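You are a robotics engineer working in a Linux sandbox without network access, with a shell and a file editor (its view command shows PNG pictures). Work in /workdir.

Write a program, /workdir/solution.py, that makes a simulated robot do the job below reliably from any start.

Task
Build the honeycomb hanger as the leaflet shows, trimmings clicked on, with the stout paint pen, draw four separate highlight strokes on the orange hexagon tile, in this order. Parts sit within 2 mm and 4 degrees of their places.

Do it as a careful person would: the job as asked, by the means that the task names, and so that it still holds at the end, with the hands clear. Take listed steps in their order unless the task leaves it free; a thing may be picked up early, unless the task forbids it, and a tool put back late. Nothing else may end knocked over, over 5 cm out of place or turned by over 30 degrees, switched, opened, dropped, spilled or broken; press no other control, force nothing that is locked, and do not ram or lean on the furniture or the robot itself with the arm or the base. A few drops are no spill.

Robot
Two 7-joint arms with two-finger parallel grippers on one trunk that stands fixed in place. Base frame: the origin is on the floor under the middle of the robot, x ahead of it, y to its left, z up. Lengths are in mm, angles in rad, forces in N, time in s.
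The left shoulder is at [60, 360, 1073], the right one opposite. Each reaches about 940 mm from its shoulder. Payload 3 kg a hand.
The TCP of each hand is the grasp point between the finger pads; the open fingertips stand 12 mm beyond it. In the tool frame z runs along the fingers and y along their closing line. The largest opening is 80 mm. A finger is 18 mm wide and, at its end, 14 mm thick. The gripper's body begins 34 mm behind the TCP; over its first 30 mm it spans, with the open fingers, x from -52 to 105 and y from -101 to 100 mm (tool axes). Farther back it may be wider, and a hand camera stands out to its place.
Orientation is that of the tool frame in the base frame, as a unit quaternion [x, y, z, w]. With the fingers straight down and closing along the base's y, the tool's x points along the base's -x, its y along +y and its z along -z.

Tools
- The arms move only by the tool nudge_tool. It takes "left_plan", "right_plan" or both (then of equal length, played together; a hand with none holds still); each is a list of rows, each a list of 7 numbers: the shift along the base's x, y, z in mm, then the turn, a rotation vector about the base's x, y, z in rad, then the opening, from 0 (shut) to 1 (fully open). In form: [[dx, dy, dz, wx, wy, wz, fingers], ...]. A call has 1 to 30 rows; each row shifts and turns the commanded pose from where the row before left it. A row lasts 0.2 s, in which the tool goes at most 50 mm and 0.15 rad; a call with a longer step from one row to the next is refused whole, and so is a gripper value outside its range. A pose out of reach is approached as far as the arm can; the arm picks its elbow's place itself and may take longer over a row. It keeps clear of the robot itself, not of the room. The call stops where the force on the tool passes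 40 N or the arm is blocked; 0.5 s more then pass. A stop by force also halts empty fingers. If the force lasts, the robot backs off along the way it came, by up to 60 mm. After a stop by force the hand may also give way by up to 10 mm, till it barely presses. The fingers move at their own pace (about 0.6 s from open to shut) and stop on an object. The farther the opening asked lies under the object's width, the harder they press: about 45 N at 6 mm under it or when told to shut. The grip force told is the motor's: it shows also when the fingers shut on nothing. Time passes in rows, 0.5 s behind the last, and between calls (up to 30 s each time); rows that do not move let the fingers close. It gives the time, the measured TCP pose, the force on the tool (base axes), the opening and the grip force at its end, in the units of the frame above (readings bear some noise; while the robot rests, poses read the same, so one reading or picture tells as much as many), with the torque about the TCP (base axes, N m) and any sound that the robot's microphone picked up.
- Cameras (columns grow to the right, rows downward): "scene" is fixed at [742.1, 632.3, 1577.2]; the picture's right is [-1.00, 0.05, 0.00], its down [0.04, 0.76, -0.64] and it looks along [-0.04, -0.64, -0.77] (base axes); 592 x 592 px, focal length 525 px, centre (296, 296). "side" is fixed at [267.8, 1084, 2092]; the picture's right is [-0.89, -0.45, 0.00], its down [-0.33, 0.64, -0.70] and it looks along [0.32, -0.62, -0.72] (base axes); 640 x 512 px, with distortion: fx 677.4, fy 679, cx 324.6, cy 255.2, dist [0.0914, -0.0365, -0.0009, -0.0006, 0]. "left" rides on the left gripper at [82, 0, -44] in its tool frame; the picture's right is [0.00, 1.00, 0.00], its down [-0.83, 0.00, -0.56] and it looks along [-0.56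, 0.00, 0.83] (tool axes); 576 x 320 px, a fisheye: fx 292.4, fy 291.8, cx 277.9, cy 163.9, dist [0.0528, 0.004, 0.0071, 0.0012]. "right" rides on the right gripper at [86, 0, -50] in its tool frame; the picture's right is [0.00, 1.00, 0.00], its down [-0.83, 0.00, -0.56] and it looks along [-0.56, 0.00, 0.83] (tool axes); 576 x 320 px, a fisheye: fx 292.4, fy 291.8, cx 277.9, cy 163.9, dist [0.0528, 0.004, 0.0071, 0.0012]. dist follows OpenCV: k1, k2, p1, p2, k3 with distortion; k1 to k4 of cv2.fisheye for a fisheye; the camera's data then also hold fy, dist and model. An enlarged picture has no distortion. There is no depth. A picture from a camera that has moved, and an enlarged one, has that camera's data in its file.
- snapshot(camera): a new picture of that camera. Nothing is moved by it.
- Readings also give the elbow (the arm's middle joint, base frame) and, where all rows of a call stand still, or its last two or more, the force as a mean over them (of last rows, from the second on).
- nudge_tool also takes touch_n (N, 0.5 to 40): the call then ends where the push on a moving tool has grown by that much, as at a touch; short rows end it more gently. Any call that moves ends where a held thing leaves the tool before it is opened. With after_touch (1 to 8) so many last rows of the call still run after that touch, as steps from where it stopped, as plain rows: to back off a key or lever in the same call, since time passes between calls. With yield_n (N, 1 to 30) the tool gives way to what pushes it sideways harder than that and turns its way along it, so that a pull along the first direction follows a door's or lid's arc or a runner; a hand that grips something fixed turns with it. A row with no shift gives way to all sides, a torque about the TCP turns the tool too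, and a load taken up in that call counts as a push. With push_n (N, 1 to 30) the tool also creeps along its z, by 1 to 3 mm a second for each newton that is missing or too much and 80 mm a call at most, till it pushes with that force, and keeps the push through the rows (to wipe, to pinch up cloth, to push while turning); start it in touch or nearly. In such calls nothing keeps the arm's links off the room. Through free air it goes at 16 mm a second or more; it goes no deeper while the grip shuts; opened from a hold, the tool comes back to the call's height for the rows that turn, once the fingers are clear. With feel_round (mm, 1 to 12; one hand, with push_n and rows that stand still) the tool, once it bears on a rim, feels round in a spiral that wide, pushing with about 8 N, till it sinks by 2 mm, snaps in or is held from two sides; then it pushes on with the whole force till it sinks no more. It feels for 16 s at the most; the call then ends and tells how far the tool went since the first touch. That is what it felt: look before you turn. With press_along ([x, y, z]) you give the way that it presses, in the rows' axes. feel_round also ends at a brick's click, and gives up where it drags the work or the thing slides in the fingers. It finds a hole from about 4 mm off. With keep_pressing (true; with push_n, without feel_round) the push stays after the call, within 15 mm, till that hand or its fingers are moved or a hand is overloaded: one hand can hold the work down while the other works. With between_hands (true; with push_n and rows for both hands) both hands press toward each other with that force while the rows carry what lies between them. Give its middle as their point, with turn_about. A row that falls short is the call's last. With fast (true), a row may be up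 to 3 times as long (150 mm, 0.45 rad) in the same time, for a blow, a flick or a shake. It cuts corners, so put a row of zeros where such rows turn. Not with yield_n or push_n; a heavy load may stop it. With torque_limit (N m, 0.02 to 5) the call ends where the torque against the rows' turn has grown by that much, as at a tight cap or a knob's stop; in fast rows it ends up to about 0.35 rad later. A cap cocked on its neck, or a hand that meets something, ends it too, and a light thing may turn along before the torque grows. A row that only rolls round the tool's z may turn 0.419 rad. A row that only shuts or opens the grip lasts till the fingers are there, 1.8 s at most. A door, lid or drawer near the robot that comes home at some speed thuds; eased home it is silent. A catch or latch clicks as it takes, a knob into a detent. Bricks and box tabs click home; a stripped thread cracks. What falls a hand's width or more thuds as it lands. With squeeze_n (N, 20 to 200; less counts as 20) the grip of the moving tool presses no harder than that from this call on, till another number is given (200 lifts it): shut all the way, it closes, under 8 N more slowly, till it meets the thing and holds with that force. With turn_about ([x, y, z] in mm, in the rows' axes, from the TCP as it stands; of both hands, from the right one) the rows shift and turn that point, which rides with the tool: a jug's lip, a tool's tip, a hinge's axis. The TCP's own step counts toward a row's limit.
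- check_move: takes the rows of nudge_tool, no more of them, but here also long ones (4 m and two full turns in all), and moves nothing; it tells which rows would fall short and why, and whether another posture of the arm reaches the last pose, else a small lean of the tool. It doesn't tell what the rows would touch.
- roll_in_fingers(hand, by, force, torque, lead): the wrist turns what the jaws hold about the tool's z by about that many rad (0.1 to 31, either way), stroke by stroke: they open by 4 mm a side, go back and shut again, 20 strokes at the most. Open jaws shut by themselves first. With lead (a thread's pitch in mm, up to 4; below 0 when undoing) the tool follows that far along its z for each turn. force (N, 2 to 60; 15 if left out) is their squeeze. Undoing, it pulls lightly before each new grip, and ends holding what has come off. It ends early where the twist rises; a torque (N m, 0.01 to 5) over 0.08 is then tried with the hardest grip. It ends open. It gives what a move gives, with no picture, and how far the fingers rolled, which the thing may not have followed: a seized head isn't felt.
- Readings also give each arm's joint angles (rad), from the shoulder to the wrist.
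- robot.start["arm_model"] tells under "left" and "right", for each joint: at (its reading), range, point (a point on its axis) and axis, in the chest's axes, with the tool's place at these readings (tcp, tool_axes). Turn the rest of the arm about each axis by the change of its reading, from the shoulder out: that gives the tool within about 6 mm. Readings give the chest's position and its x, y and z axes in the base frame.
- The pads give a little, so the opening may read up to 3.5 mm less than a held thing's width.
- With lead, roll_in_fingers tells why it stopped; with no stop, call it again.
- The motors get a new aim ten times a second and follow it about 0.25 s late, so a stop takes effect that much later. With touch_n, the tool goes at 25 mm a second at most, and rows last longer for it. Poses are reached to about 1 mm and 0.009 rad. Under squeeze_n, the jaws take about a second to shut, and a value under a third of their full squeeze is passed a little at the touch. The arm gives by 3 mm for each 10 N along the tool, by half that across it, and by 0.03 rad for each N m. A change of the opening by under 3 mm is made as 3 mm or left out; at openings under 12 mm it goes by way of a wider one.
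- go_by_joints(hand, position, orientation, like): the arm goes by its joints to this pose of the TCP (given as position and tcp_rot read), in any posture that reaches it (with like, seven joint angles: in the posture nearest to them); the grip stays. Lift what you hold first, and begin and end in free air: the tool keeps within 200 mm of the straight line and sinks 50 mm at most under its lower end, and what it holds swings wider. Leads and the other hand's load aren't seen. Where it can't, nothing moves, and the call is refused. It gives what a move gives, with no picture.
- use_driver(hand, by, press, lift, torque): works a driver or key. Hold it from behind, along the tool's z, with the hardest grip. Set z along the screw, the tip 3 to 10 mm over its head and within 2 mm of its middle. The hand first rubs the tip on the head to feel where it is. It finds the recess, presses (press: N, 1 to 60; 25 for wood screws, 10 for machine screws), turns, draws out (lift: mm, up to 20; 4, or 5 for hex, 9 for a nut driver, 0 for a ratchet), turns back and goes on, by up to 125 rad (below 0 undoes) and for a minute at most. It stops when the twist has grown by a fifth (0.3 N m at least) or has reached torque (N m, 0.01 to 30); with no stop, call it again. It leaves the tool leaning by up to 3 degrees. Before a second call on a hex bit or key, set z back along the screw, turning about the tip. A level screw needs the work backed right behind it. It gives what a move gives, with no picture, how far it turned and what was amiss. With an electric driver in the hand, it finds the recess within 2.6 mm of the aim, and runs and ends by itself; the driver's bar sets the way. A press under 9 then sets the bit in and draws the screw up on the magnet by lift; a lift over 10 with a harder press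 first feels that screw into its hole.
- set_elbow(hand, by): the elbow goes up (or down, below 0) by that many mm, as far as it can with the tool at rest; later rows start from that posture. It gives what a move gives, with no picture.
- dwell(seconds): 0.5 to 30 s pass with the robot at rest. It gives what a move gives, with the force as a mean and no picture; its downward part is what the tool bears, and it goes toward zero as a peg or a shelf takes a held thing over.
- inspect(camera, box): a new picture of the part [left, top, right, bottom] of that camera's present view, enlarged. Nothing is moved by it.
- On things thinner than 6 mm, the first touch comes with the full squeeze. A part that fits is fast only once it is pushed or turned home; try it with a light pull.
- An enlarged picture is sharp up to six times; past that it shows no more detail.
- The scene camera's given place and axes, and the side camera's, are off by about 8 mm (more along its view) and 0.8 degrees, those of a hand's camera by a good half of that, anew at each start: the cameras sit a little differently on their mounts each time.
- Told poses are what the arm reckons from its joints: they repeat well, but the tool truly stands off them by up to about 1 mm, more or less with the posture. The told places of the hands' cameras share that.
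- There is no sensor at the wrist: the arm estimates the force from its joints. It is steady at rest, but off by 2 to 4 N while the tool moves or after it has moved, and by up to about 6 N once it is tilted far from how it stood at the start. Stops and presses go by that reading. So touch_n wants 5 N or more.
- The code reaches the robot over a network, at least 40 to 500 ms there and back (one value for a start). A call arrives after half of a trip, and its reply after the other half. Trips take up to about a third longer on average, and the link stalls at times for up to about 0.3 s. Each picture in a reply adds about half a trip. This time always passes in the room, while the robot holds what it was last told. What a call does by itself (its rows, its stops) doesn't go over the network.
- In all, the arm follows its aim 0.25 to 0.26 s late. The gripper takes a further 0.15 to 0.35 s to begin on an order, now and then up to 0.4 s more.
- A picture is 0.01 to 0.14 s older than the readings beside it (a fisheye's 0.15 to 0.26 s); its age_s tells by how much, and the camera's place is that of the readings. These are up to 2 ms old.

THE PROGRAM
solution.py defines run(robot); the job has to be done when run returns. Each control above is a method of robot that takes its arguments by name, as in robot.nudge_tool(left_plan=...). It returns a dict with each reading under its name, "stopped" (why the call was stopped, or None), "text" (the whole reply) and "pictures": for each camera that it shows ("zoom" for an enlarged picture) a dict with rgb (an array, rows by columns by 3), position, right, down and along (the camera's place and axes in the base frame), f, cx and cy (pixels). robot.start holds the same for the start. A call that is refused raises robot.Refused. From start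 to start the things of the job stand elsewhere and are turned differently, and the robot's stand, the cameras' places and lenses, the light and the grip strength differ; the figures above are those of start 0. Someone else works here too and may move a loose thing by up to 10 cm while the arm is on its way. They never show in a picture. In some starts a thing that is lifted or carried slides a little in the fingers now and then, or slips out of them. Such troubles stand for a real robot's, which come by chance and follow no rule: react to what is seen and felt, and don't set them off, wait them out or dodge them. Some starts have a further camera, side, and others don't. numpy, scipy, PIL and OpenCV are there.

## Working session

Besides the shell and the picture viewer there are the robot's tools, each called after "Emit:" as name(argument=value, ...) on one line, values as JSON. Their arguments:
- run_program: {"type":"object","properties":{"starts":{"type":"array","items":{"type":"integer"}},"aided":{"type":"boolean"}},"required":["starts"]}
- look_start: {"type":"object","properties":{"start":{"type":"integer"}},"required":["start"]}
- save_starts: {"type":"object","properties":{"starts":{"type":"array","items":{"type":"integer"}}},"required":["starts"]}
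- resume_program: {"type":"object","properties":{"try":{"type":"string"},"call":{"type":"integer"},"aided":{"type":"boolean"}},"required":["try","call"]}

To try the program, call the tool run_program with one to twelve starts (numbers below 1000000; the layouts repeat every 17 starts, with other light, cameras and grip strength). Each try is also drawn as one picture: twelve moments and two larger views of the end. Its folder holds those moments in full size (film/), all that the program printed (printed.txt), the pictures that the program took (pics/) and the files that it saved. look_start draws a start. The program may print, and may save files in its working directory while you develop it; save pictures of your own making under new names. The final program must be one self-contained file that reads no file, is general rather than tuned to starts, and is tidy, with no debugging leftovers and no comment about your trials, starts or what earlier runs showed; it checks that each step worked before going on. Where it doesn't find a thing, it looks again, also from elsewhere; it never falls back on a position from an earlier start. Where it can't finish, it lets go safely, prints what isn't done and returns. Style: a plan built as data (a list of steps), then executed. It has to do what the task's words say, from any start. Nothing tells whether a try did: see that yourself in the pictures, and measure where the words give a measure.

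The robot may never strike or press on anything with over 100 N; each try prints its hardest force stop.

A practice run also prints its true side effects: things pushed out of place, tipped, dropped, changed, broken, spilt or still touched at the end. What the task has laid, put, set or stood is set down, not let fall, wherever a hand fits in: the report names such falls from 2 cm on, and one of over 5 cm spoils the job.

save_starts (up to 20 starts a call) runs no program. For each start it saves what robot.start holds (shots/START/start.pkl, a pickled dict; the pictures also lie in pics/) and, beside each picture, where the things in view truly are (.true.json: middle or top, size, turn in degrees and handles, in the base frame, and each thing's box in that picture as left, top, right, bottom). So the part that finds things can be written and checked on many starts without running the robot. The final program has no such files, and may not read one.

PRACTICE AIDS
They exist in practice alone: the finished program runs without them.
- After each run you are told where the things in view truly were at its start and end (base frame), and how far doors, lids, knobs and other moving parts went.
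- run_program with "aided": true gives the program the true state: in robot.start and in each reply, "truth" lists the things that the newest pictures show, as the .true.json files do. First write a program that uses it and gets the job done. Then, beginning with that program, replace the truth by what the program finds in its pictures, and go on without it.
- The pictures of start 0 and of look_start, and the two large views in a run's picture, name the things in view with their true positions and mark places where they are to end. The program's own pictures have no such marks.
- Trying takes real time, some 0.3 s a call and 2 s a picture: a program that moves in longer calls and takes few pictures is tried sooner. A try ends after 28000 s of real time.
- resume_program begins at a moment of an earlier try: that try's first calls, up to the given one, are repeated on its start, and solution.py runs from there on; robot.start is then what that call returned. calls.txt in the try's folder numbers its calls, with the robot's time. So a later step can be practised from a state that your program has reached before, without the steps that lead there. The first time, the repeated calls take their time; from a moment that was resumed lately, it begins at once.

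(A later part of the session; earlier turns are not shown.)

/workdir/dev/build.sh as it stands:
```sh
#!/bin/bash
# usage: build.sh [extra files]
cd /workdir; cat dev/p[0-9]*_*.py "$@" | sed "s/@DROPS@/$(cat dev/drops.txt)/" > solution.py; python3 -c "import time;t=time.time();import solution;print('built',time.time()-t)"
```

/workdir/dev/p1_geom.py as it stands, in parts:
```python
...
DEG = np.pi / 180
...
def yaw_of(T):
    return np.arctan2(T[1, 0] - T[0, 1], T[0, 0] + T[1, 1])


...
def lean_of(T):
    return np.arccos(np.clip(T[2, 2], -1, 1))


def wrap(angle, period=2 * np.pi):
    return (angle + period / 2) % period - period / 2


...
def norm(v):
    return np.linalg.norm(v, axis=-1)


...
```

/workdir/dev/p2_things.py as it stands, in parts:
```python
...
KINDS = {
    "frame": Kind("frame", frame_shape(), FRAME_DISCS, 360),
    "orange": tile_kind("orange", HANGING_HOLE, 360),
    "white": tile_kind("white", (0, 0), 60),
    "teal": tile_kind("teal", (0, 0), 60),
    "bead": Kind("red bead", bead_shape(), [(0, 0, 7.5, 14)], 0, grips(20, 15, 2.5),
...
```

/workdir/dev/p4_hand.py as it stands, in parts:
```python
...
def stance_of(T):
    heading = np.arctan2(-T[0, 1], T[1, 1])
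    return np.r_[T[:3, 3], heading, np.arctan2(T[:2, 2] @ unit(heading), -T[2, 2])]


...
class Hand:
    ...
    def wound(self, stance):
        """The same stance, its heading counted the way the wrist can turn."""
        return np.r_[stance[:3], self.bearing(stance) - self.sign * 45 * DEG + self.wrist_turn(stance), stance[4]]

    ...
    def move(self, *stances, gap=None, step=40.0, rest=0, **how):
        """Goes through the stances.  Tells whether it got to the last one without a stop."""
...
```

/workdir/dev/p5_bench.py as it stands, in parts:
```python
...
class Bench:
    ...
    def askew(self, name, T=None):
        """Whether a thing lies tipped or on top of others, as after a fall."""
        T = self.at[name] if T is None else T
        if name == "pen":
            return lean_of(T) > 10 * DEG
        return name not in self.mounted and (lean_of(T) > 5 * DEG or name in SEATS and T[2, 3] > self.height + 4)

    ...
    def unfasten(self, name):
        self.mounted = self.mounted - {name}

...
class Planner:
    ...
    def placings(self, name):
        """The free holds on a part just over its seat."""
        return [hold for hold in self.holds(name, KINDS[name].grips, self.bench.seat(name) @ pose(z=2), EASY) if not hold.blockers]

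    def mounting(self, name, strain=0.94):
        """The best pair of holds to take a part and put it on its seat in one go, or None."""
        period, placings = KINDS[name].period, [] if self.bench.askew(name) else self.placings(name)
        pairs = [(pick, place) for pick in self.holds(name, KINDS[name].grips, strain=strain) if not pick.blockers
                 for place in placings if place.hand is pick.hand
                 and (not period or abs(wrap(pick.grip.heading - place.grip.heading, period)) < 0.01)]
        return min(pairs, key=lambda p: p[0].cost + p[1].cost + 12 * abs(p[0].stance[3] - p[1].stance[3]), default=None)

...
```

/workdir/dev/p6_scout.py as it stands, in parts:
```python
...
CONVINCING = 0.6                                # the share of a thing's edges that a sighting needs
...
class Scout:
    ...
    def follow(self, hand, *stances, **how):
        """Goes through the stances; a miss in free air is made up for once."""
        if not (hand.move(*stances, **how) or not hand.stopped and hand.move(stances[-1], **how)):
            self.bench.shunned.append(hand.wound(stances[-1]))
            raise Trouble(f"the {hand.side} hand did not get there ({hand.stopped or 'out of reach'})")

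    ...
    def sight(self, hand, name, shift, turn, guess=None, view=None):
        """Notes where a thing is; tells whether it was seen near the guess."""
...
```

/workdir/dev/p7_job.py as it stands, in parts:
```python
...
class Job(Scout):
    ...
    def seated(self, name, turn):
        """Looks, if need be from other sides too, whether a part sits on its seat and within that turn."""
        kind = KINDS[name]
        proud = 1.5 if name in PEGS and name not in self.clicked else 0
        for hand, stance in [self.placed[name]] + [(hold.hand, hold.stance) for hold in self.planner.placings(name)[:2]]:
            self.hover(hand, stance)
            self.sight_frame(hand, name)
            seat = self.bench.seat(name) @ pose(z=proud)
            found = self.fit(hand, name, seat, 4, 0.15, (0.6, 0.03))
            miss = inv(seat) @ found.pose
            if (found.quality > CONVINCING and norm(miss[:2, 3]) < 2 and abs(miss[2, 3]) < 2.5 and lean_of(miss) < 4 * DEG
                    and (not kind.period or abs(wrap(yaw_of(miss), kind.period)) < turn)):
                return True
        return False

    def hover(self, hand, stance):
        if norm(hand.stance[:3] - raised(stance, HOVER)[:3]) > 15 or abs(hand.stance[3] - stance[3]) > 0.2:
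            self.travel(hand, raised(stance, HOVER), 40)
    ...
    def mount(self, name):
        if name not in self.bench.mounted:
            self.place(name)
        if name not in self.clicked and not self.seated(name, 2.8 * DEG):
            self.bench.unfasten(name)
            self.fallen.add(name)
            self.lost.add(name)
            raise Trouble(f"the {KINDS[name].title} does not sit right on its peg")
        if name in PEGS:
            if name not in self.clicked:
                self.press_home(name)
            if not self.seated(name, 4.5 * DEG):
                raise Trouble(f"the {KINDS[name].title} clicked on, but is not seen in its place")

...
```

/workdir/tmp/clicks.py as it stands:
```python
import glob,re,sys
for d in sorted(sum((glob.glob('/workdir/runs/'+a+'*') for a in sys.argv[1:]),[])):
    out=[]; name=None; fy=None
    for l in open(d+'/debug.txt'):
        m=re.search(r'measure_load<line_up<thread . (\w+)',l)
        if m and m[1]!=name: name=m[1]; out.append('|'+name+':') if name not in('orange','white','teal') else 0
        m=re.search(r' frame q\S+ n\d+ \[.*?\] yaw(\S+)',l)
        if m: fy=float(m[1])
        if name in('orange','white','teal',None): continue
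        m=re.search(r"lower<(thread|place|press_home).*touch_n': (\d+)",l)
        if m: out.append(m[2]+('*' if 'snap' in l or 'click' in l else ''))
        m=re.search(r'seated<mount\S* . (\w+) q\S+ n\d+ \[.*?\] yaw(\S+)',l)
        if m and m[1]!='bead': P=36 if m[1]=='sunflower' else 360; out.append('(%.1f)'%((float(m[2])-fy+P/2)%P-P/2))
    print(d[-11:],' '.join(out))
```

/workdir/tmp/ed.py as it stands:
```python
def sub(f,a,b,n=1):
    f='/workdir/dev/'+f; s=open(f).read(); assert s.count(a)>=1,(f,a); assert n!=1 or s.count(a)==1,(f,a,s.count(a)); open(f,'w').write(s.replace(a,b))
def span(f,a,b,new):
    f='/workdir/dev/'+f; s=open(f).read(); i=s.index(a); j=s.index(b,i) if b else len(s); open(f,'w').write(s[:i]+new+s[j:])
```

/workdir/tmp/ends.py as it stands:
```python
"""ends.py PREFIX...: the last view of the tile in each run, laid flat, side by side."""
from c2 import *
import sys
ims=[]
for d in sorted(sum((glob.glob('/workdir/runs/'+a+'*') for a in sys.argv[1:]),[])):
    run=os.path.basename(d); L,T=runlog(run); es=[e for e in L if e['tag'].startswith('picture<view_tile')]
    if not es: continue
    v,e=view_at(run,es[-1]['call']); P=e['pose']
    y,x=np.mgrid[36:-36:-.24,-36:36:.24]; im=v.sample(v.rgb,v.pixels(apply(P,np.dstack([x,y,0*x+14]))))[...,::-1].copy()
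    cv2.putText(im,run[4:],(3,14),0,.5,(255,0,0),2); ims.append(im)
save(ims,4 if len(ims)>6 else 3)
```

View /workdir/tmp/a.png

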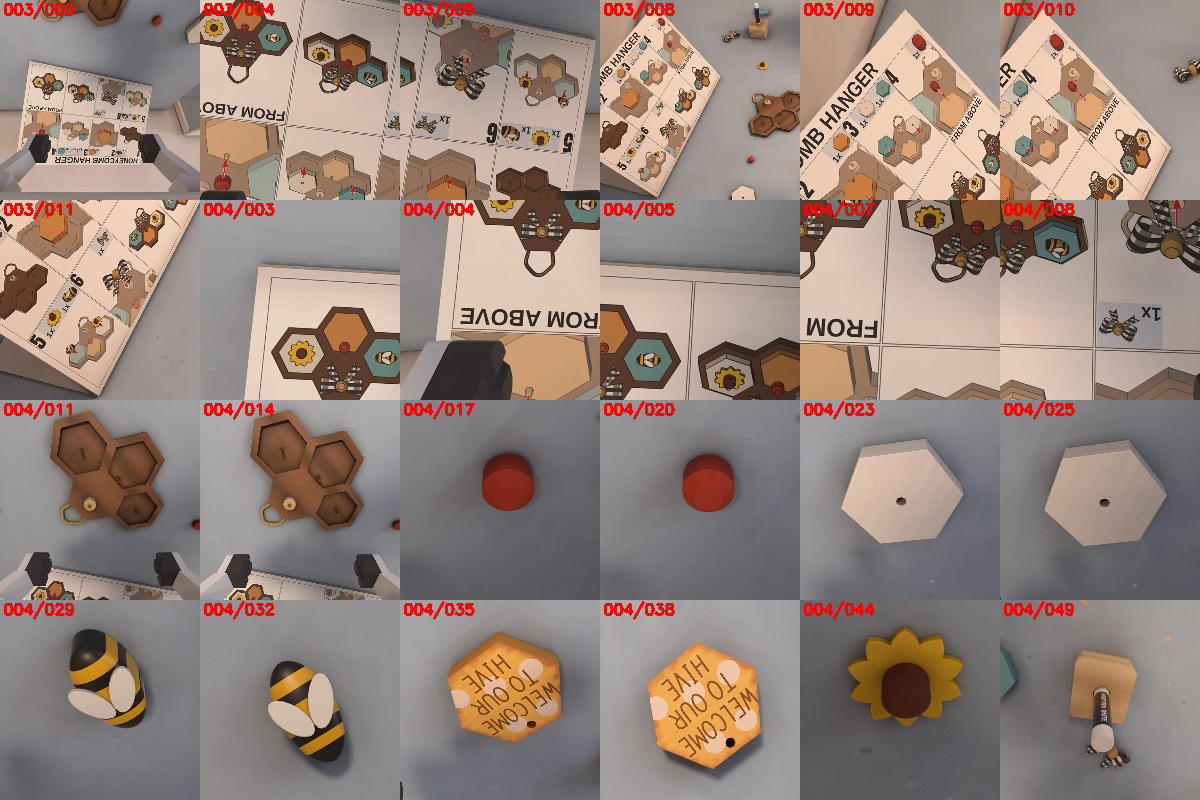

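```bash
cd /workdir/tmp && python3 - <<'EOF'
from ed import *
sub('p6_scout.py','''        if not (hand.move(*stances, **how) or not hand.stopped and hand.move(stances[-1], **how)):
''','''        if not hand.move(*stances, **how) and not hand.stopped:
            hand.move(stances[-1], **how)
        miss = hand.wound(stance_of(hand.tool)) - hand.wound(stances[-1])
        if hand.stopped or norm(miss[:3]) > 5 or norm(wrap(miss[3:])) > 2.5 * DEG:
''')
sub('p5_bench.py','''period, placings = KINDS[name].period, [] if self.bench.askew(name) else self.placings(name)''',
'''period, placings = KINDS[name].period, self.placings(name) if lean_of(self.bench.at[name]) < 5 * DEG else []''')
f='p7_job.py'
sub(f,'''            if (found.quality > CONVINCING and norm(miss[:2, 3]) < 2 and abs(miss[2, 3]) < 2.5 and lean_of(miss) < 4 * DEG
                    and (not kind.period or abs(wrap(yaw_of(miss), kind.period)) < turn)):
                return True
        return False
''','''            if (found.quality > CONVINCING and norm(miss[:2, 3]) < 2 and abs(miss[2, 3]) < 2.5 and lean_of(miss) < 4 * DEG
                    and (not kind.period or abs(wrap(yaw_of(miss), kind.period)) < turn)):
                return True
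            if found.quality > 0.9 and name not in self.clicked:
                break
        return False
''')
sub(f,'''        if name not in self.clicked and not self.seated(name, 2.8 * DEG):
            self.bench.unfasten(name)
            self.fallen.add(name)
            self.lost.add(name)
''','''        if name not in self.clicked and not self.seated(name, 2.5 * DEG):
            self.bench.unfasten(name)
            self.fallen.add(name)
            if not self.sight(self.placed[name][0], name, 6, 0.3):
                self.lost.add(name)
''')
EOF
grep -n "def seated" -A22 ../dev/p7_job.py
```

```text
246:    def seated(self, name, turn):
247-        """Looks, if need be from other sides too, whether a part sits on its seat and within that turn."""
248-        kind = KINDS[name]
249-        proud = 1.5 if name in PEGS and name not in self.clicked else 0
250-        for hand, stance in [self.placed[name]] + [(hold.hand, hold.stance) for hold in self.planner.placings(name)[:2]]:
251-            self.hover(hand, stance)
252-            self.sight_frame(hand, name)
253-            seat = self.bench.seat(name) @ pose(z=proud)
254-            found = self.fit(hand, name, seat, 4, 0.15, (0.6, 0.03))
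255-            miss = inv(seat) @ found.pose
256-            if (found.quality > CONVINCING and norm(miss[:2, 3]) < 2 and abs(miss[2, 3]) < 2.5 and lean_of(miss) < 4 * DEG
257-                    and (not kind.period or abs(wrap(yaw_of(miss), kind.period)) < turn)):
258-                return True
259-            if found.quality > 0.9 and name not in self.clicked:
260-                break
261-        return False
262-
263-    def hover(self, hand, stance):
264-        if norm(hand.stance[:3] - raised(stance, HOVER)[:3]) > 15 or abs(hand.stance[3] - stance[3]) > 0.2:
265-            self.travel(hand, raised(stance, HOVER), 40)
266-
267-    def press_home(self, name):
268-        """Presses on the top of a trimming with the shut fingers till it clicks."""
```

```bash
cd /workdir && dev/build.sh dev/dbg.py
```

```text
built 0.4182424545288086
```

Emit:
run_program(starts=[57,58,59,60,61,62])

```text
start 57: the program ran to its end; ended at 521 s after 318 calls; force stops 0; side effects: none; picture: runs/035_start57/film.png
truly, at the start (base frame, mm): honeycomb frame middle [828.0, 84.0, 753.0], turned -83.0 degrees; teal hexagon tile middle [674.0, 3.0, 747.0], turned -180.0 degrees; orange hexagon tile middle [852.0, 272.0, 747.0], turned -73.0 degrees; white hexagon tile middle [635.0, 110.0, 747.0], turned -138.0 degrees; red bead middle [762.0, 275.0, 747.0], turned 2.0 degrees; small sunflower middle [757.0, -235.0, 747.0], turned 142.0 degrees; gingham bow middle [686.0, -96.0, 748.0], turned 62.0 degrees; resin bee middle [924.0, 377.0, 747.0], turned -63.0 degrees; stout paint pen middle [787.0, -325.0, 811.0], turned -127.0 degrees; pen stand middle [786.0, -326.0, 763.0], turned -127.0 degrees
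truly, at the end (base frame, mm): honeycomb frame middle [686.0, 161.0, 753.0], turned -82.0 degrees; teal hexagon tile middle [659.0, 216.0, 753.0], turned 158.0 degrees; orange hexagon tile middle [633.0, 153.0, 753.0], turned -82.0 degrees; white hexagon tile middle [675.0, 100.0, 753.0], turned -82.0 degrees; red bead middle [655.0, 156.0, 767.0], turned 1.0 degrees; small sunflower middle [675.0, 100.0, 768.0], turned 170.0 degrees; gingham bow middle [699.0, 162.0, 768.0], turned -82.0 degrees; resin bee middle [659.0, 216.0, 768.0], turned -82.0 degrees; stout paint pen middle [788.0, -325.0, 812.0], turned -127.0 degrees; pen stand middle [786.0, -326.0, 763.0], turned -127.0 degrees
truly, parts that move: top drawer tower drawer slides from 0 (shut) to 304 (open) mm: 0 at the start, 0 to 0 on the way, 0 at the end
@191 click the bee on: the left hand did not get there (stopped in row 4 (left hand): the held thing left the tool; the commanded pose is now the measured one)
@192 the bee fell
@318 done

start 58: the program ran to its end; ended at 466 s after 286 calls; force stops 0; side effects: none; picture: runs/035_start58/film.png
truly, at the start (base frame, mm): honeycomb frame middle [825.0, 7.0, 753.0], turned 106.0 degrees; teal hexagon tile middle [710.0, -186.0, 747.0], turned -179.0 degrees; orange hexagon tile middle [678.0, 357.0, 747.0], turned 9.0 degrees; white hexagon tile middle [590.0, 174.0, 747.0], turned -35.0 degrees; red bead middle [628.0, 71.0, 747.0], turned 104.0 degrees; small sunflower middle [596.0, -50.0, 747.0], turned -125.0 degrees; gingham bow middle [681.0, -273.0, 748.0], turned 115.0 degrees; resin bee middle [712.0, 222.0, 747.0], turned -131.0 degrees; stout paint pen middle [832.0, -304.0, 811.0], turned -66.0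 degrees
truly, at the end (base frame, mm): honeycomb frame middle [695.0, 32.0, 753.0], turned 107.0 degrees; teal hexagon tile middle [730.0, -19.0, 753.0], turned 167.0 degrees; orange hexagon tile middle [745.0, 48.0, 753.0], turned 107.0 degrees; white hexagon tile middle [696.0, 94.0, 753.0], turned -13.0 degrees; red bead middle [724.0, 41.0, 767.0], turned 91.0 degrees; small sunflower middle [696.0, 94.0, 768.0], turned -109.0 degrees; gingham bow middle [682.0, 29.0, 768.0], turned 107.0 degrees; resin bee middle [730.0, -19.0, 768.0], turned 107.0 degrees; stout paint pen middle [832.0, -304.0, 812.0], turned 87.0 degrees
@175 click the bow on: the right hand did not get there (stopped in row 7 (right hand): the held thing left the tool; the commanded pose is now the measured one)
@176 the bow fell
@263 put the pen back: the right hand did not get there (stopped in row 18 (right hand): the held thing left the tool; the commanded pose is now the measured one)
@264 the pen fell
@286 done

start 59: the program crashed; ended at 999 s after 466 calls; force stops 0; side effects: none; picture: runs/035_start59/film.png
truly, at the start (base frame, mm): honeycomb frame middle [837.0, -68.0, 753.0], turned -85.0 degrees; teal hexagon tile middle [665.0, -336.0, 747.0], turned -167.0 degrees; orange hexagon tile middle [752.0, 300.0, 747.0], turned -167.0 degrees; white hexagon tile middle [757.0, 184.0, 747.0], turned 153.0 degrees; red bead middle [585.0, 131.0, 747.0], turned 169.0 degrees; small sunflower middle [612.0, -91.0, 747.0], turned 113.0 degrees; gingham bow middle [773.0, -497.0, 748.0], turned -57.0 degrees; resin bee middle [658.0, 18.0, 747.0], turned -129.0 degrees; stout paint pen middle [772.0, -359.0, 811.0], turned -102.0 degrees; pen stand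 middle [771.0, -359.0, 763.0], turned -102.0 degrees
truly, at the end (base frame, mm): honeycomb frame middle [700.0, -17.0, 753.0], turned -85.0 degrees; teal hexagon tile middle [677.0, 40.0, 753.0], turned -145.0 degrees; orange hexagon tile middle [647.0, -22.0, 753.0], turned -85.0 degrees; white hexagon tile middle [686.0, -77.0, 753.0], turned 155.0 degrees; red bead middle [669.0, -19.0, 767.0], turned 163.0 degrees; small sunflower middle [686.0, -77.0, 768.0], turned 130.0 degrees; gingham bow middle [714.0, -16.0, 768.0], turned -86.0 degrees; resin bee middle [676.0, 40.0, 768.0], turned -85.0 degrees; stout paint pen middle [772.0, -359.0, 812.0], turned -88.0 degrees; sanding block middle [933.0, 590.0, 895.0], turned -90.0 degrees; pen stand middle [771.0, -359.0, 763.0], turned -102.0 degrees
@189 click the bow on: the right hand did not get there (stopped in row 6 (right hand): the held thing left the tool; the commanded pose is now the measured one)
@190 the bow fell
@232 draw stroke 1: the right hand did not get there (stopped in row 6 (right hand): the held thing left the tool; the commanded pose is now the measured one)
@233 the pen fell
@401 draw stroke 1: the fallen pen could not be picked up
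@466 draw stroke 1: not found: pen
Traceback (most recent call last):
  File "solution.py", line 2025, in run
    try: (_transplant if robot.start['t']>0 and len(open('/workdir/dev/resume.txt').read().split())==3 else _run)(_Spy(robot))
         ~~~~~~~~~~~~~~~~~~~~~~~~~~~~~~~~~~~~~~~~~~~~~~~~~~~~~~~~~~~~~~~~~~~~~~~~~~~~~~~~~~~~~~~~~~~~~~~~~~~~~~~~^^^^^^^^^^^^^
  File "solution.py", line 1884, in run
    left = list(itertools.dropwhile(job.attempt, PLAN))
  File "solution.py", line 1848, in attempt
    step.action(self, *step.arguments)
    ~~~~~~~~~~~^^^^^^^^^^^^^^^^^^^^^^^
  File "solution.py", line 1734, in draw
    self.return_pen()
    ~~~~~~~~~~~~~~~^^
  File "solution.py", line 1769, in return_pen
    if self.load is None and self.bench.askew("pen"):
                             ~~~~~~~~~~~~~~~~^^^^^^^
  File "solution.py", line 875, in askew
    T = self.at[name] if T is None else T
        ~~~~~~~^^^^^^
KeyError: 'pen'

start 60: the program ran to its end; ended at 486 s after 309 calls; force stops 0; side effects: none; picture: runs/035_start60/film.png
truly, at the start (base frame, mm): honeycomb frame middle [734.0, 28.0, 753.0], turned -59.0 degrees; teal hexagon tile middle [851.0, -399.0, 747.0], turned -86.0 degrees; orange hexagon tile middle [608.0, 238.0, 747.0], turned -172.0 degrees; white hexagon tile middle [758.0, 362.0, 747.0], turned 123.0 degrees; red bead middle [740.0, 205.0, 747.0], turned 23.0 degrees; small sunflower middle [617.0, -218.0, 747.0], turned 85.0 degrees; gingham bow middle [922.0, -239.0, 748.0], turned 45.0 degrees; resin bee middle [641.0, 336.0, 747.0], turned -179.0 degrees; stout paint pen middle [748.0, -247.0, 811.0], turned -97.0 degrees; pen stand middle [747.0, -248.0, 763.0], turned -97.0 degrees
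truly, at the end (base frame, mm): honeycomb frame middle [682.0, 29.0, 753.0], turned -59.0 degrees; teal hexagon tile middle [636.0, 70.0, 753.0], turned -59.0 degrees; orange hexagon tile middle [637.0, 2.0, 753.0], turned -59.0 degrees; white hexagon tile middle [697.0, -30.0, 753.0], turned 121.0 degrees; red bead middle [656.0, 13.0, 767.0], turned 21.0 degrees; small sunflower middle [697.0, -31.0, 768.0], turned 86.0 degrees; gingham bow middle [694.0, 36.0, 768.0], turned -59.0 degrees; resin bee middle [636.0, 70.0, 768.0], turned -59.0 degrees; stout paint pen middle [747.0, -243.0, 812.0], turned -88.0 degrees; pen stand middle [745.0, -243.0, 763.0], turned -103.0 degrees
@309 done

start 61: the program ran to its end; ended at 495 s after 291 calls; force stops 0; side effects: none; picture: runs/035_start61/film.png
truly, at the start (base frame, mm): honeycomb frame middle [714.0, -55.0, 753.0], turned 123.0 degrees; teal hexagon tile middle [652.0, -351.0, 747.0], turned -162.0 degrees; orange hexagon tile middle [816.0, 357.0, 747.0], turned -153.0 degrees; white hexagon tile middle [793.0, 202.0, 747.0], turned -105.0 degrees; red bead middle [690.0, 213.0, 747.0], turned 160.0 degrees; small sunflower middle [791.0, -305.0, 747.0], turned 104.0 degrees; gingham bow middle [897.0, -88.0, 748.0], turned -17.0 degrees; resin bee middle [677.0, 164.0, 747.0], turned 169.0 degrees; stout paint pen middle [792.0, -377.0, 811.0], turned -95.0 degrees; pen stand middle [791.0, -378.0, 763.0], turned -95.0 degrees
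truly, at the end (base frame, mm): honeycomb frame middle [654.0, -12.0, 753.0], turned 123.0 degrees; teal hexagon tile middle [702.0, -51.0, 753.0], turned -176.0 degrees; orange hexagon tile middle [698.0, 18.0, 753.0], turned 123.0 degrees; white hexagon tile middle [638.0, 48.0, 753.0], turned -116.0 degrees; red bead middle [680.0, 5.0, 767.0], turned 163.0 degrees; small sunflower middle [638.0, 48.0, 768.0], turned 159.0 degrees; gingham bow middle [643.0, -19.0, 768.0], turned 123.0 degrees; resin bee middle [702.0, -51.0, 768.0], turned 123.0 degrees; stout paint pen middle [793.0, -377.0, 812.0], turned -100.0 degrees; pen stand middle [791.0, -378.0, 763.0], turned -94.0 degrees
truly, parts that move: top drawer tower drawer slides from 0 (shut) to 304 (open) mm: 0 at the start, 0 to 0 on the way, 0 at the end
@291 done

start 62: the program ran to its end; ended at 548 s after 291 calls; force stops 1, the hardest at 41 N; side effects: none; picture: runs/035_start62/film.png
truly, at the start (base frame, mm): honeycomb frame middle [826.0, 153.0, 753.0], turned -2.0 degrees; teal hexagon tile middle [644.0, -283.0, 747.0], turned 54.0 degrees; orange hexagon tile middle [703.0, 447.0, 747.0], turned -77.0 degrees; white hexagon tile middle [634.0, 100.0, 747.0], turned 72.0 degrees; red bead middle [665.0, 204.0, 747.0], turned -89.0 degrees; small sunflower middle [747.0, 17.0, 747.0], turned 17.0 degrees; gingham bow middle [867.0, -160.0, 748.0], turned 80.0 degrees; resin bee middle [803.0, 300.0, 747.0], turned 95.0 degrees; stout paint pen middle [859.0, -332.0, 811.0], turned -68.0 degrees; pen stand middle [859.0, -333.0, 763.0], turned -68.0 degrees
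truly, at the end (base frame, mm): honeycomb frame middle [681.0, -22.0, 753.0], turned -2.0 degrees; teal hexagon tile middle [622.0, -39.0, 753.0], turned 58.0 degrees; orange hexagon tile middle [680.0, -75.0, 753.0], turned -2.0 degrees; white hexagon tile middle [739.0, -43.0, 753.0], turned -2.0 degrees; red bead middle [680.0, -53.0, 767.0], turned -84.0 degrees; small sunflower middle [740.0, -43.0, 768.0], turned 34.0 degrees; gingham bow middle [682.0, -9.0, 768.0], turned -2.0 degrees; resin bee middle [622.0, -39.0, 768.0], turned -2.0 degrees; stout paint pen middle [860.0, -333.0, 811.0], turned -73.0 degrees
@291 done
```

```bash
cd /workdir && sed -n '/^#22[4-9] /,/^#275 /p' runs/035_start59/debug.txt | cut -c1-230 | head -62; echo ...; sed -n '/^#40[0-9] /,$p' runs/035_start59/debug.txt | cut -c1-170 | grep FALLEN | head -8
```

```text
#224 t358 travel<take<fetch_pen r 2r  -> [723.1 -15.5 915.3] [94.1  0.2] gap 40.0 0 F [-0.2  0.6 -0.8]  
#225 t362 travel<take<fetch_pen r 12r  -> [ 768.6 -359.   921.1] [48.4  0.2] gap 29.1 0 F [ 0.8  1.4 -0.6]  
#226 L84 sight<take<fetch_pen r pen q0.92 n271 [ 770.8 -359.5  749.9] yaw-11.9 lean0.1 d2.5  0.1s
#227 t363 take<fetch_pen<draw r 1r  -> [ 770.7 -359.6  884.2] [47.9  0. ] gap 29.1 0 F [-0.5  1.3 -0.7]  
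#228 t365 take<fetch_pen<draw r 9r {'touch_n': 10} -> [ 771.3 -359.7  853.4] [47.9  0. ] gap 29.1 0 F [-0.3  0.8  1. ]  
#229 L85 sight<take<fetch_pen r pen q0.91 n290 [ 771.  -359.4  749.3] yaw-11.9 lean0.2 d0.6  0.1s
#230 t367 grip<take<fetch_pen r 5r  -> [ 771.3 -359.7  853.4] [47.9  0.2] gap 15.7 44 F [-0.3  0.9  1. ]  
#231 L86 measure_load<take_up<fetch_pen r pen q0.89 n225 [ 771.8 -359.9  749.4] yaw-11.9 lean0.3 d1.0  0.0s
#232 t369 fetch_pen<draw<attempt r 6r  -> [ 771.2 -359.2  904.8] [47.9  0.2] gap 0.0 34 F [ 0.8  1.  -0.1] the held thing left the tool; the commanded pose is now the  
draw stroke 1: the right hand did not get there (stopped in row 6 (right hand): the held thing left the tool; the commanded pose is now the measured one)
#233 t371 settle_grip<gone<clear_hands r 3r  -> [ 771.3 -359.2  904.6] [47.9  0.2] gap 0.0 33 F [1.2 1.  0.3]  
the pen fell
#234 t371 clear_hands<attempt<run r 1r  -> [ 771.1 -359.3  914.3] [47.9  0.2] gap 0.0 33 F [-0.8  0.5 -1.5]  
#235 t374 travel<overlook<search r 10r  -> [ 620.  -429.9 1089.7] [-0.2  0.1] gap 79.7 0 F [-0.3  1.6 -0.6]  
#237 L88 FALLEN pick_out_stray<search<attempt r pen at [ 863. -333.  740.] False true None 3.2s
#238 L89 FALLEN pick_out_stray<search<attempt r pen at [ 815. -341.  740.] False true None 3.1s
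#239 L90 FALLEN pick_out_stray<search<attempt r pen at [702. -99. 740.] False true None 3.3s
#240 t387 travel<overlook<search r 10r  -> [ 620.4 -149.7 1089.5] [ 0.2 -0. ] gap 79.7 0 F [-0.4  0.3 -1.1]  
#242 L92 FALLEN pick_out_stray<search<attempt r pen at [ 829. -413.  740.] mid [ 809.6 -392.9  758.3] yaw48 lean100 true None 3.8s
   MOVE pen right heading-42 Grip(heading=-1.5707963267948966, width=15.8, tips=62, x=0.0, y=0.0, tilt=-0.20943951023931956, rough=False) lift48 -> [ 756.73 -437.59  747.42]
#243 t396 travel<take<shift r 14r  -> [ 812.7 -395.9  831.3] [-41.7 -12.2] gap 28.2 0 F [0.7 0.6 0.1]  
#244 L93 sight<take<shift r pen q0.04 n230 [ 762.1 -363.7  775.7] yaw48.1 lean99.3 d13.2  0.1s
#245 L94 FALLEN find_again<take<shift r pen at [ 810. -393.  758.] False true None 5.4s
#246 t403 travel<overlook<search r 3r  -> [ 812.9 -396.2  914.3] [-41.7 -12.1] gap 28.2 0 F [0.9 0.6 0.4]  
#247 t406 travel<overlook<search r 10r  -> [ 619.9 -430.7 1089.2] [-0.   0.1] gap 80.0 0 F [ 0.   0.8 -1. ]  
#249 L96 FALLEN pick_out_stray<search<find_again r pen at [ 864. -335.  740.] False true None 3.0s
#250 L97 FALLEN pick_out_stray<search<find_again r pen at [ 816. -344.  740.] False true None 3.3s
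#251 L98 FALLEN pick_out_stray<search<find_again r pen at [701. -99. 740.] False true None 3.3s
#252 t419 travel<overlook<search r 10r  -> [ 620.1 -149.6 1089.8] [-0.   0.1] gap 80.0 0 F [ 0.6  0.4 -0.8]  
#254 L100 FALLEN pick_out_stray<search<find_again r pen at [ 871. -449.  740.] False true None 3.3s
#255 L101 FALLEN pick_out_stray<search<find_again r pen at [ 830. -413.  740.] mid [ 809.9 -393.4  759.9] yaw47 lean102 true None 3.8s
   MOVE pen right heading139 Grip(heading=1.5707963267948966, width=15.8, tips=62, x=0.0, y=0.0, tilt=0.20943951023931956, rough=False) lift48 -> [ 757.91 -437.53  747.42]
#256 t434 travel<take<shift r 24r  -> [ 813.9 -395.7  831.1] [138.7  12.1] gap 28.5 0 F [-0.4  0.1  0.7]  
#257 L102 sight<take<shift r pen q0.06 n205 [ 747.3 -350.7  778.2] yaw52.4 lean103.8 d17.9  0.1s
#258 L103 FALLEN find_again<take<shift r pen at [ 810. -393.  760.] False true None 3.8s
#259 t440 travel<overlook<search r 3r  -> [ 814.8 -396.1  914.5] [138.7  12. ] gap 28.5 0 F [0.  0.2 1.3]  
#260 t444 travel<overlook<search r 22r  -> [ 620.3 -430.  1091.5] [ 0.1 -0.3] gap 79.7 0 F [-1.2  2.4 -0.1]  
#262 L105 FALLEN pick_out_stray<search<find_again r pen at [ 865. -335.  740.] False true None 3.2s
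#263 L106 FALLEN pick_out_stray<search<find_again r pen at [ 817. -342.  740.] False true None 3.0s
#264 L107 FALLEN pick_out_stray<search<find_again r pen at [704. -98. 740.] False true None 3.5s
#265 t458 travel<overlook<search r 10r  -> [ 620.1 -149.6 1089.9] [-0.  0.] gap 79.7 0 F [-0.3  0.7 -0.1]  
#267 L109 FALLEN pick_out_stray<search<find_again r pen at [ 869. -451.  740.] False true None 3.3s
#268 L110 FALLEN pick_out_stray<search<find_again r pen at [ 830. -413.  740.] mid [ 809.4 -393.6  758.4] yaw47 lean100 true None 3.5s
   MOVE pen right heading-41 Grip(heading=-1.5707963267948966, width=15.8, tips=62, x=0.0, y=0.0, tilt=-0.20943951023931956, rough=False) lift48 -> [ 758.01 -437.53  747.42]
#269 t470 travel<take<shift r 14r  -> [ 813.2 -396.7  830.7] [-41.5 -12. ] gap 28.5 0 F [0.3 0.6 0.2]  
#270 L111 sight<take<shift r pen q0.04 n232 [ 760.  -364.7  777.8] yaw47.3 lean100.5 d14.9  0.1s
#271 L112 FALLEN find_again<take<shift r pen at [ 809. -394.  758.] False true None 5.3s
#272 t477 travel<overlook<search r 3r  -> [ 812.9 -396.8  914.6] [-41.5 -12. ] gap 28.5 0 F [ 0.6  0.8 -1. ]  
#273 t480 travel<overlook<search r 10r  -> [ 620.3 -430.3 1089.6] [-0.3  0.1] gap 80.0 0 F [-0.4  1.2 -0.7]  
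#275 L114 FALLEN pick_out_stray<search<find_again r pen at [ 865. -336.  740.] False true None 2.9s
...
#401 L199 FALLEN pick_out_stray<search<find_again r pen at [ 823. -409.  740.] mid [ 808.9 -392.5  756.1] yaw47 lean98 true None 5.8s
#404 L201 FALLEN pick_out_stray<search<attempt r pen at [ 869. -450.  740.] False true None 3.9s
#405 L202 FALLEN pick_out_stray<search<attempt r pen at [ 824. -409.  740.] mid [ 809.1 -393.6  761.8] yaw48 lean104 true None 4.7s
#408 L204 FALLEN find_again<take<shift r pen at [ 809. -394.  762.] False true None 3.8s
#412 L206 FALLEN pick_out_stray<search<find_again r pen at [ 864. -335.  740.] False true None 3.0s
#413 L207 FALLEN pick_out_stray<search<find_again r pen at [ 816. -340.  740.] False true None 4.4s
#414 L208 FALLEN pick_out_stray<search<find_again r pen at [ 701. -100.  740.] False true None 4.9s
#417 L210 FALLEN pick_out_stray<search<find_again r pen at [ 870. -450.  740.] False true None 4.3s
```

```bash
cd /workdir && grep -B6 -A4 "passed its limit" runs/035_start62/debug.txt | cut -c1-230; echo; sed -n '/^#26[2-9] /,$p' runs/035_start58/debug.txt | cut -c1-210
```

```text
#128 t243 let_go<place<mount l 6r  -> [678.2 -53.8 840.7] [-62.3  -0.3] gap 27.6 0 F [ 0.1 -1.6 -1.7]  
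#129 L51 sight<sight_frame<seated l frame q0.93 n410 [679.3 -42.  740.4] yaw-2.0 lean0.0 d0.2  0.1s
#130 L52 seated<mount<attempt l bead q0.95 n270 [678.6 -53.9 762.1] yaw-2.0 lean0.1 d0.4  0.1s
#131 t246 press_home<mount<attempt l 2r  -> [679.8 -53.7 806.3] [-62.3  -0.3] gap 0.0 26 F [ 0.  -0.2 -0.6]  
#132 t247 press_home<mount<attempt l 3r  -> [679.1 -53.7 791.3] [-62.3   0.5] gap 0.0 26 F [-1.  -0.4  1.5]  
#133 t254 lower<press_home<mount l 30r {'touch_n': 32} -> [681.3 -55.1 786.3] [-62.2   0.9] gap 0.0 26 F [-8.   4.3 31.2]  heard: snap
#134 t256 lower<press_home<mount l 8r {'touch_n': 32} -> [682.7 -56.3 786.7] [-62.3   0.9] gap 0.2 0 F [-2.4  0.1  6.3] the force on the tool passed its limit at 41 N (the readings stops so far: 1, the hardest at 41 N
#135 t257 press_home<mount<attempt l 5r  -> [678.5 -53.3 804.9] [-62.3  -0.1] gap 0.0 0 F [-0.2 -1.2 -0.6]  stops so far: 1, the hardest at 41 N
#136 t259 press_home<mount<attempt l 2r  -> [677.9 -53.1 838.5] [-62.3  -0.1] gap 40.0 0 F [-0.5 -0.6  0.5]  stops so far: 1, the hardest at 41 N
#137 L53 sight<sight_frame<seated l frame q0.92 n361 [680.  -42.  740.5] yaw-2.0 lean0.1 d0.7  0.1s
#138 L54 seated<mount<attempt l bead q0.96 n270 [679.6 -53.9 761.1] yaw-2.0 lean0.2 d0.6  0.1s

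#262 L96 view_tile<draw<attempt r orange q1.00 n228 [745.6  48.3 747.2] yaw106.3 lean0.7 d1.2  0.1s
#263 t422 carry<return_pen<attempt r 24r  -> [ 828.3 -224.1  906. ] [22.8 14.6] gap 0.0 33 F [ 1.2 -0.4  1.8] the held thing left the tool; the commanded pose is now the  
put the pen back: the right hand did not get there (stopped in row 18 (right hand): the held thing left the tool; the commanded pose is now the measured one)
#264 t424 settle_grip<gone<clear_hands r 3r  -> [ 828.4 -224.   906. ] [22.8 14.5] gap 0.0 34 F [ 1.1 -0.4  3.4]  
the pen fell
#265 t425 clear_hands<attempt<run r 1r  -> [ 828.5 -223.9  915.4] [22.8 14.5] gap 0.0 33 F [ 2.5 -1.3  1.5]  
#266 t427 travel<overlook<search r 10r  -> [ 620.3 -149.9 1090. ] [0.2 0. ] gap 79.6 0 F [ 1.5 -1.4  1.8]  
#268 L98 FALLEN pick_out_stray<search<attempt r pen at [ 643. -160.  740.] mid [ 642.1 -144.1  748.8] yaw-27 lean91 true None 3.3s
#269 t434 travel<take<pick_up_pen r 14r  -> [ 626.7 -174.5  823. ] [62.9 19.7] gap 28.9 0 F [ 1.2 -1.6  1.8]  
#270 L99 sight<take<pick_up_pen r pen q0.92 n344 [668.2 -88.1 749.2] yaw-26.9 lean90.3 d2.2  0.1s
#271 t436 take<pick_up_pen<return_pen r 1r  -> [ 624.8 -173.8  788.1] [62.9 20.4] gap 28.9 0 F [ 2.  -0.1  2.3]  
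#272 t438 take<pick_up_pen<return_pen r 9r {'touch_n': 10} -> [ 624.3 -174.3  757.2] [62.8 20.3] gap 28.9 0 F [ 1.1 -1.6  2.7]  
#273 L100 sight<take<pick_up_pen r pen q0.76 n317 [668.6 -88.3 749.3] yaw-27.1 lean90.5 d0.8  0.1s
#274 t440 grip<take<pick_up_pen r 5r  -> [ 624.2 -174.3  757.3] [62.8 20.3] gap 14.0 44 F [ 1.1 -1.6  2.7]  
#275 L101 measure_load<take_up<pick_up_pen r pen q0.94 n217 [668.4 -88.6 749. ] yaw-27.3 lean90.4 d0.5  0.1s
#276 t446 carry<return_pen<attempt r 23r  -> [ 824.6 -301.   900.5] [163.8 -70. ] gap 14.0 44 F [ 2.  -2.5  3.4]  
#277 L102 measure_load<return_pen<attempt r pen q0.98 n221 [ 833.5 -303.4  804. ] yaw74.0 lean0.1 d0.3  0.0s
#278 L103 sight<return_pen<attempt r stand q0.96 n48 [ 830.9 -303.6  742.3] yaw23.5 lean0.1 d2.9  0.1s
#279 t448 approach<_approach<return_pen r 5r  -> [ 822.1 -301.3  892.6] [163.9 -69.9] gap 14.0 43 F [ 2.4 -0.4  5.1]  
#280 t449 approach<_approach<return_pen r 3r  -> [ 822.3 -300.9  890. ] [163.9 -70.1] gap 14.0 43 F [ 1.7 -1.6  5.8]  
#281 t450 approach<_approach<return_pen r 4r  -> [ 822.3 -301.2  886.7] [163.8 -69.4] gap 14.0 44 F [ 0.6 -2.2  4.8]  
   approach miss [ 0.05 -0.13 -0.12] [0.   0.44] held [-87.51   0.03  41.65]
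#282 t456 lower<return_pen<attempt r 24r {'touch_n': 8} -> [ 822.3 -300.6  845.6] [163.8 -69.9] gap 14.0 44 F [ 1.8 -1.9  5.4] TOUCH 
#283 t458 grip<let_go<return_pen r 5r  -> [ 822.3 -300.6  845.6] [163.8 -69.9] gap 29.0 0 F [ 1.9 -2.   4.9]  
#284 t460 let_go<return_pen<attempt r 6r  -> [ 822.6 -301.5  910.4] [163.9 -70.1] gap 29.0 0 F [ 1.1 -1.4  0.7]  
#285 L104 sight<return_pen<attempt r pen q0.77 n261 [ 830.3 -302.9  749. ] yaw73.9 lean0.6 d0.7  0.1s
#286 t466 park<withdraw<attempt r 26r  -> [ 450.7 -399.3 1050.2] [-0.5  0.1] gap 29.0 0 F [ 2.1 -0.3  1.7]  
done
```

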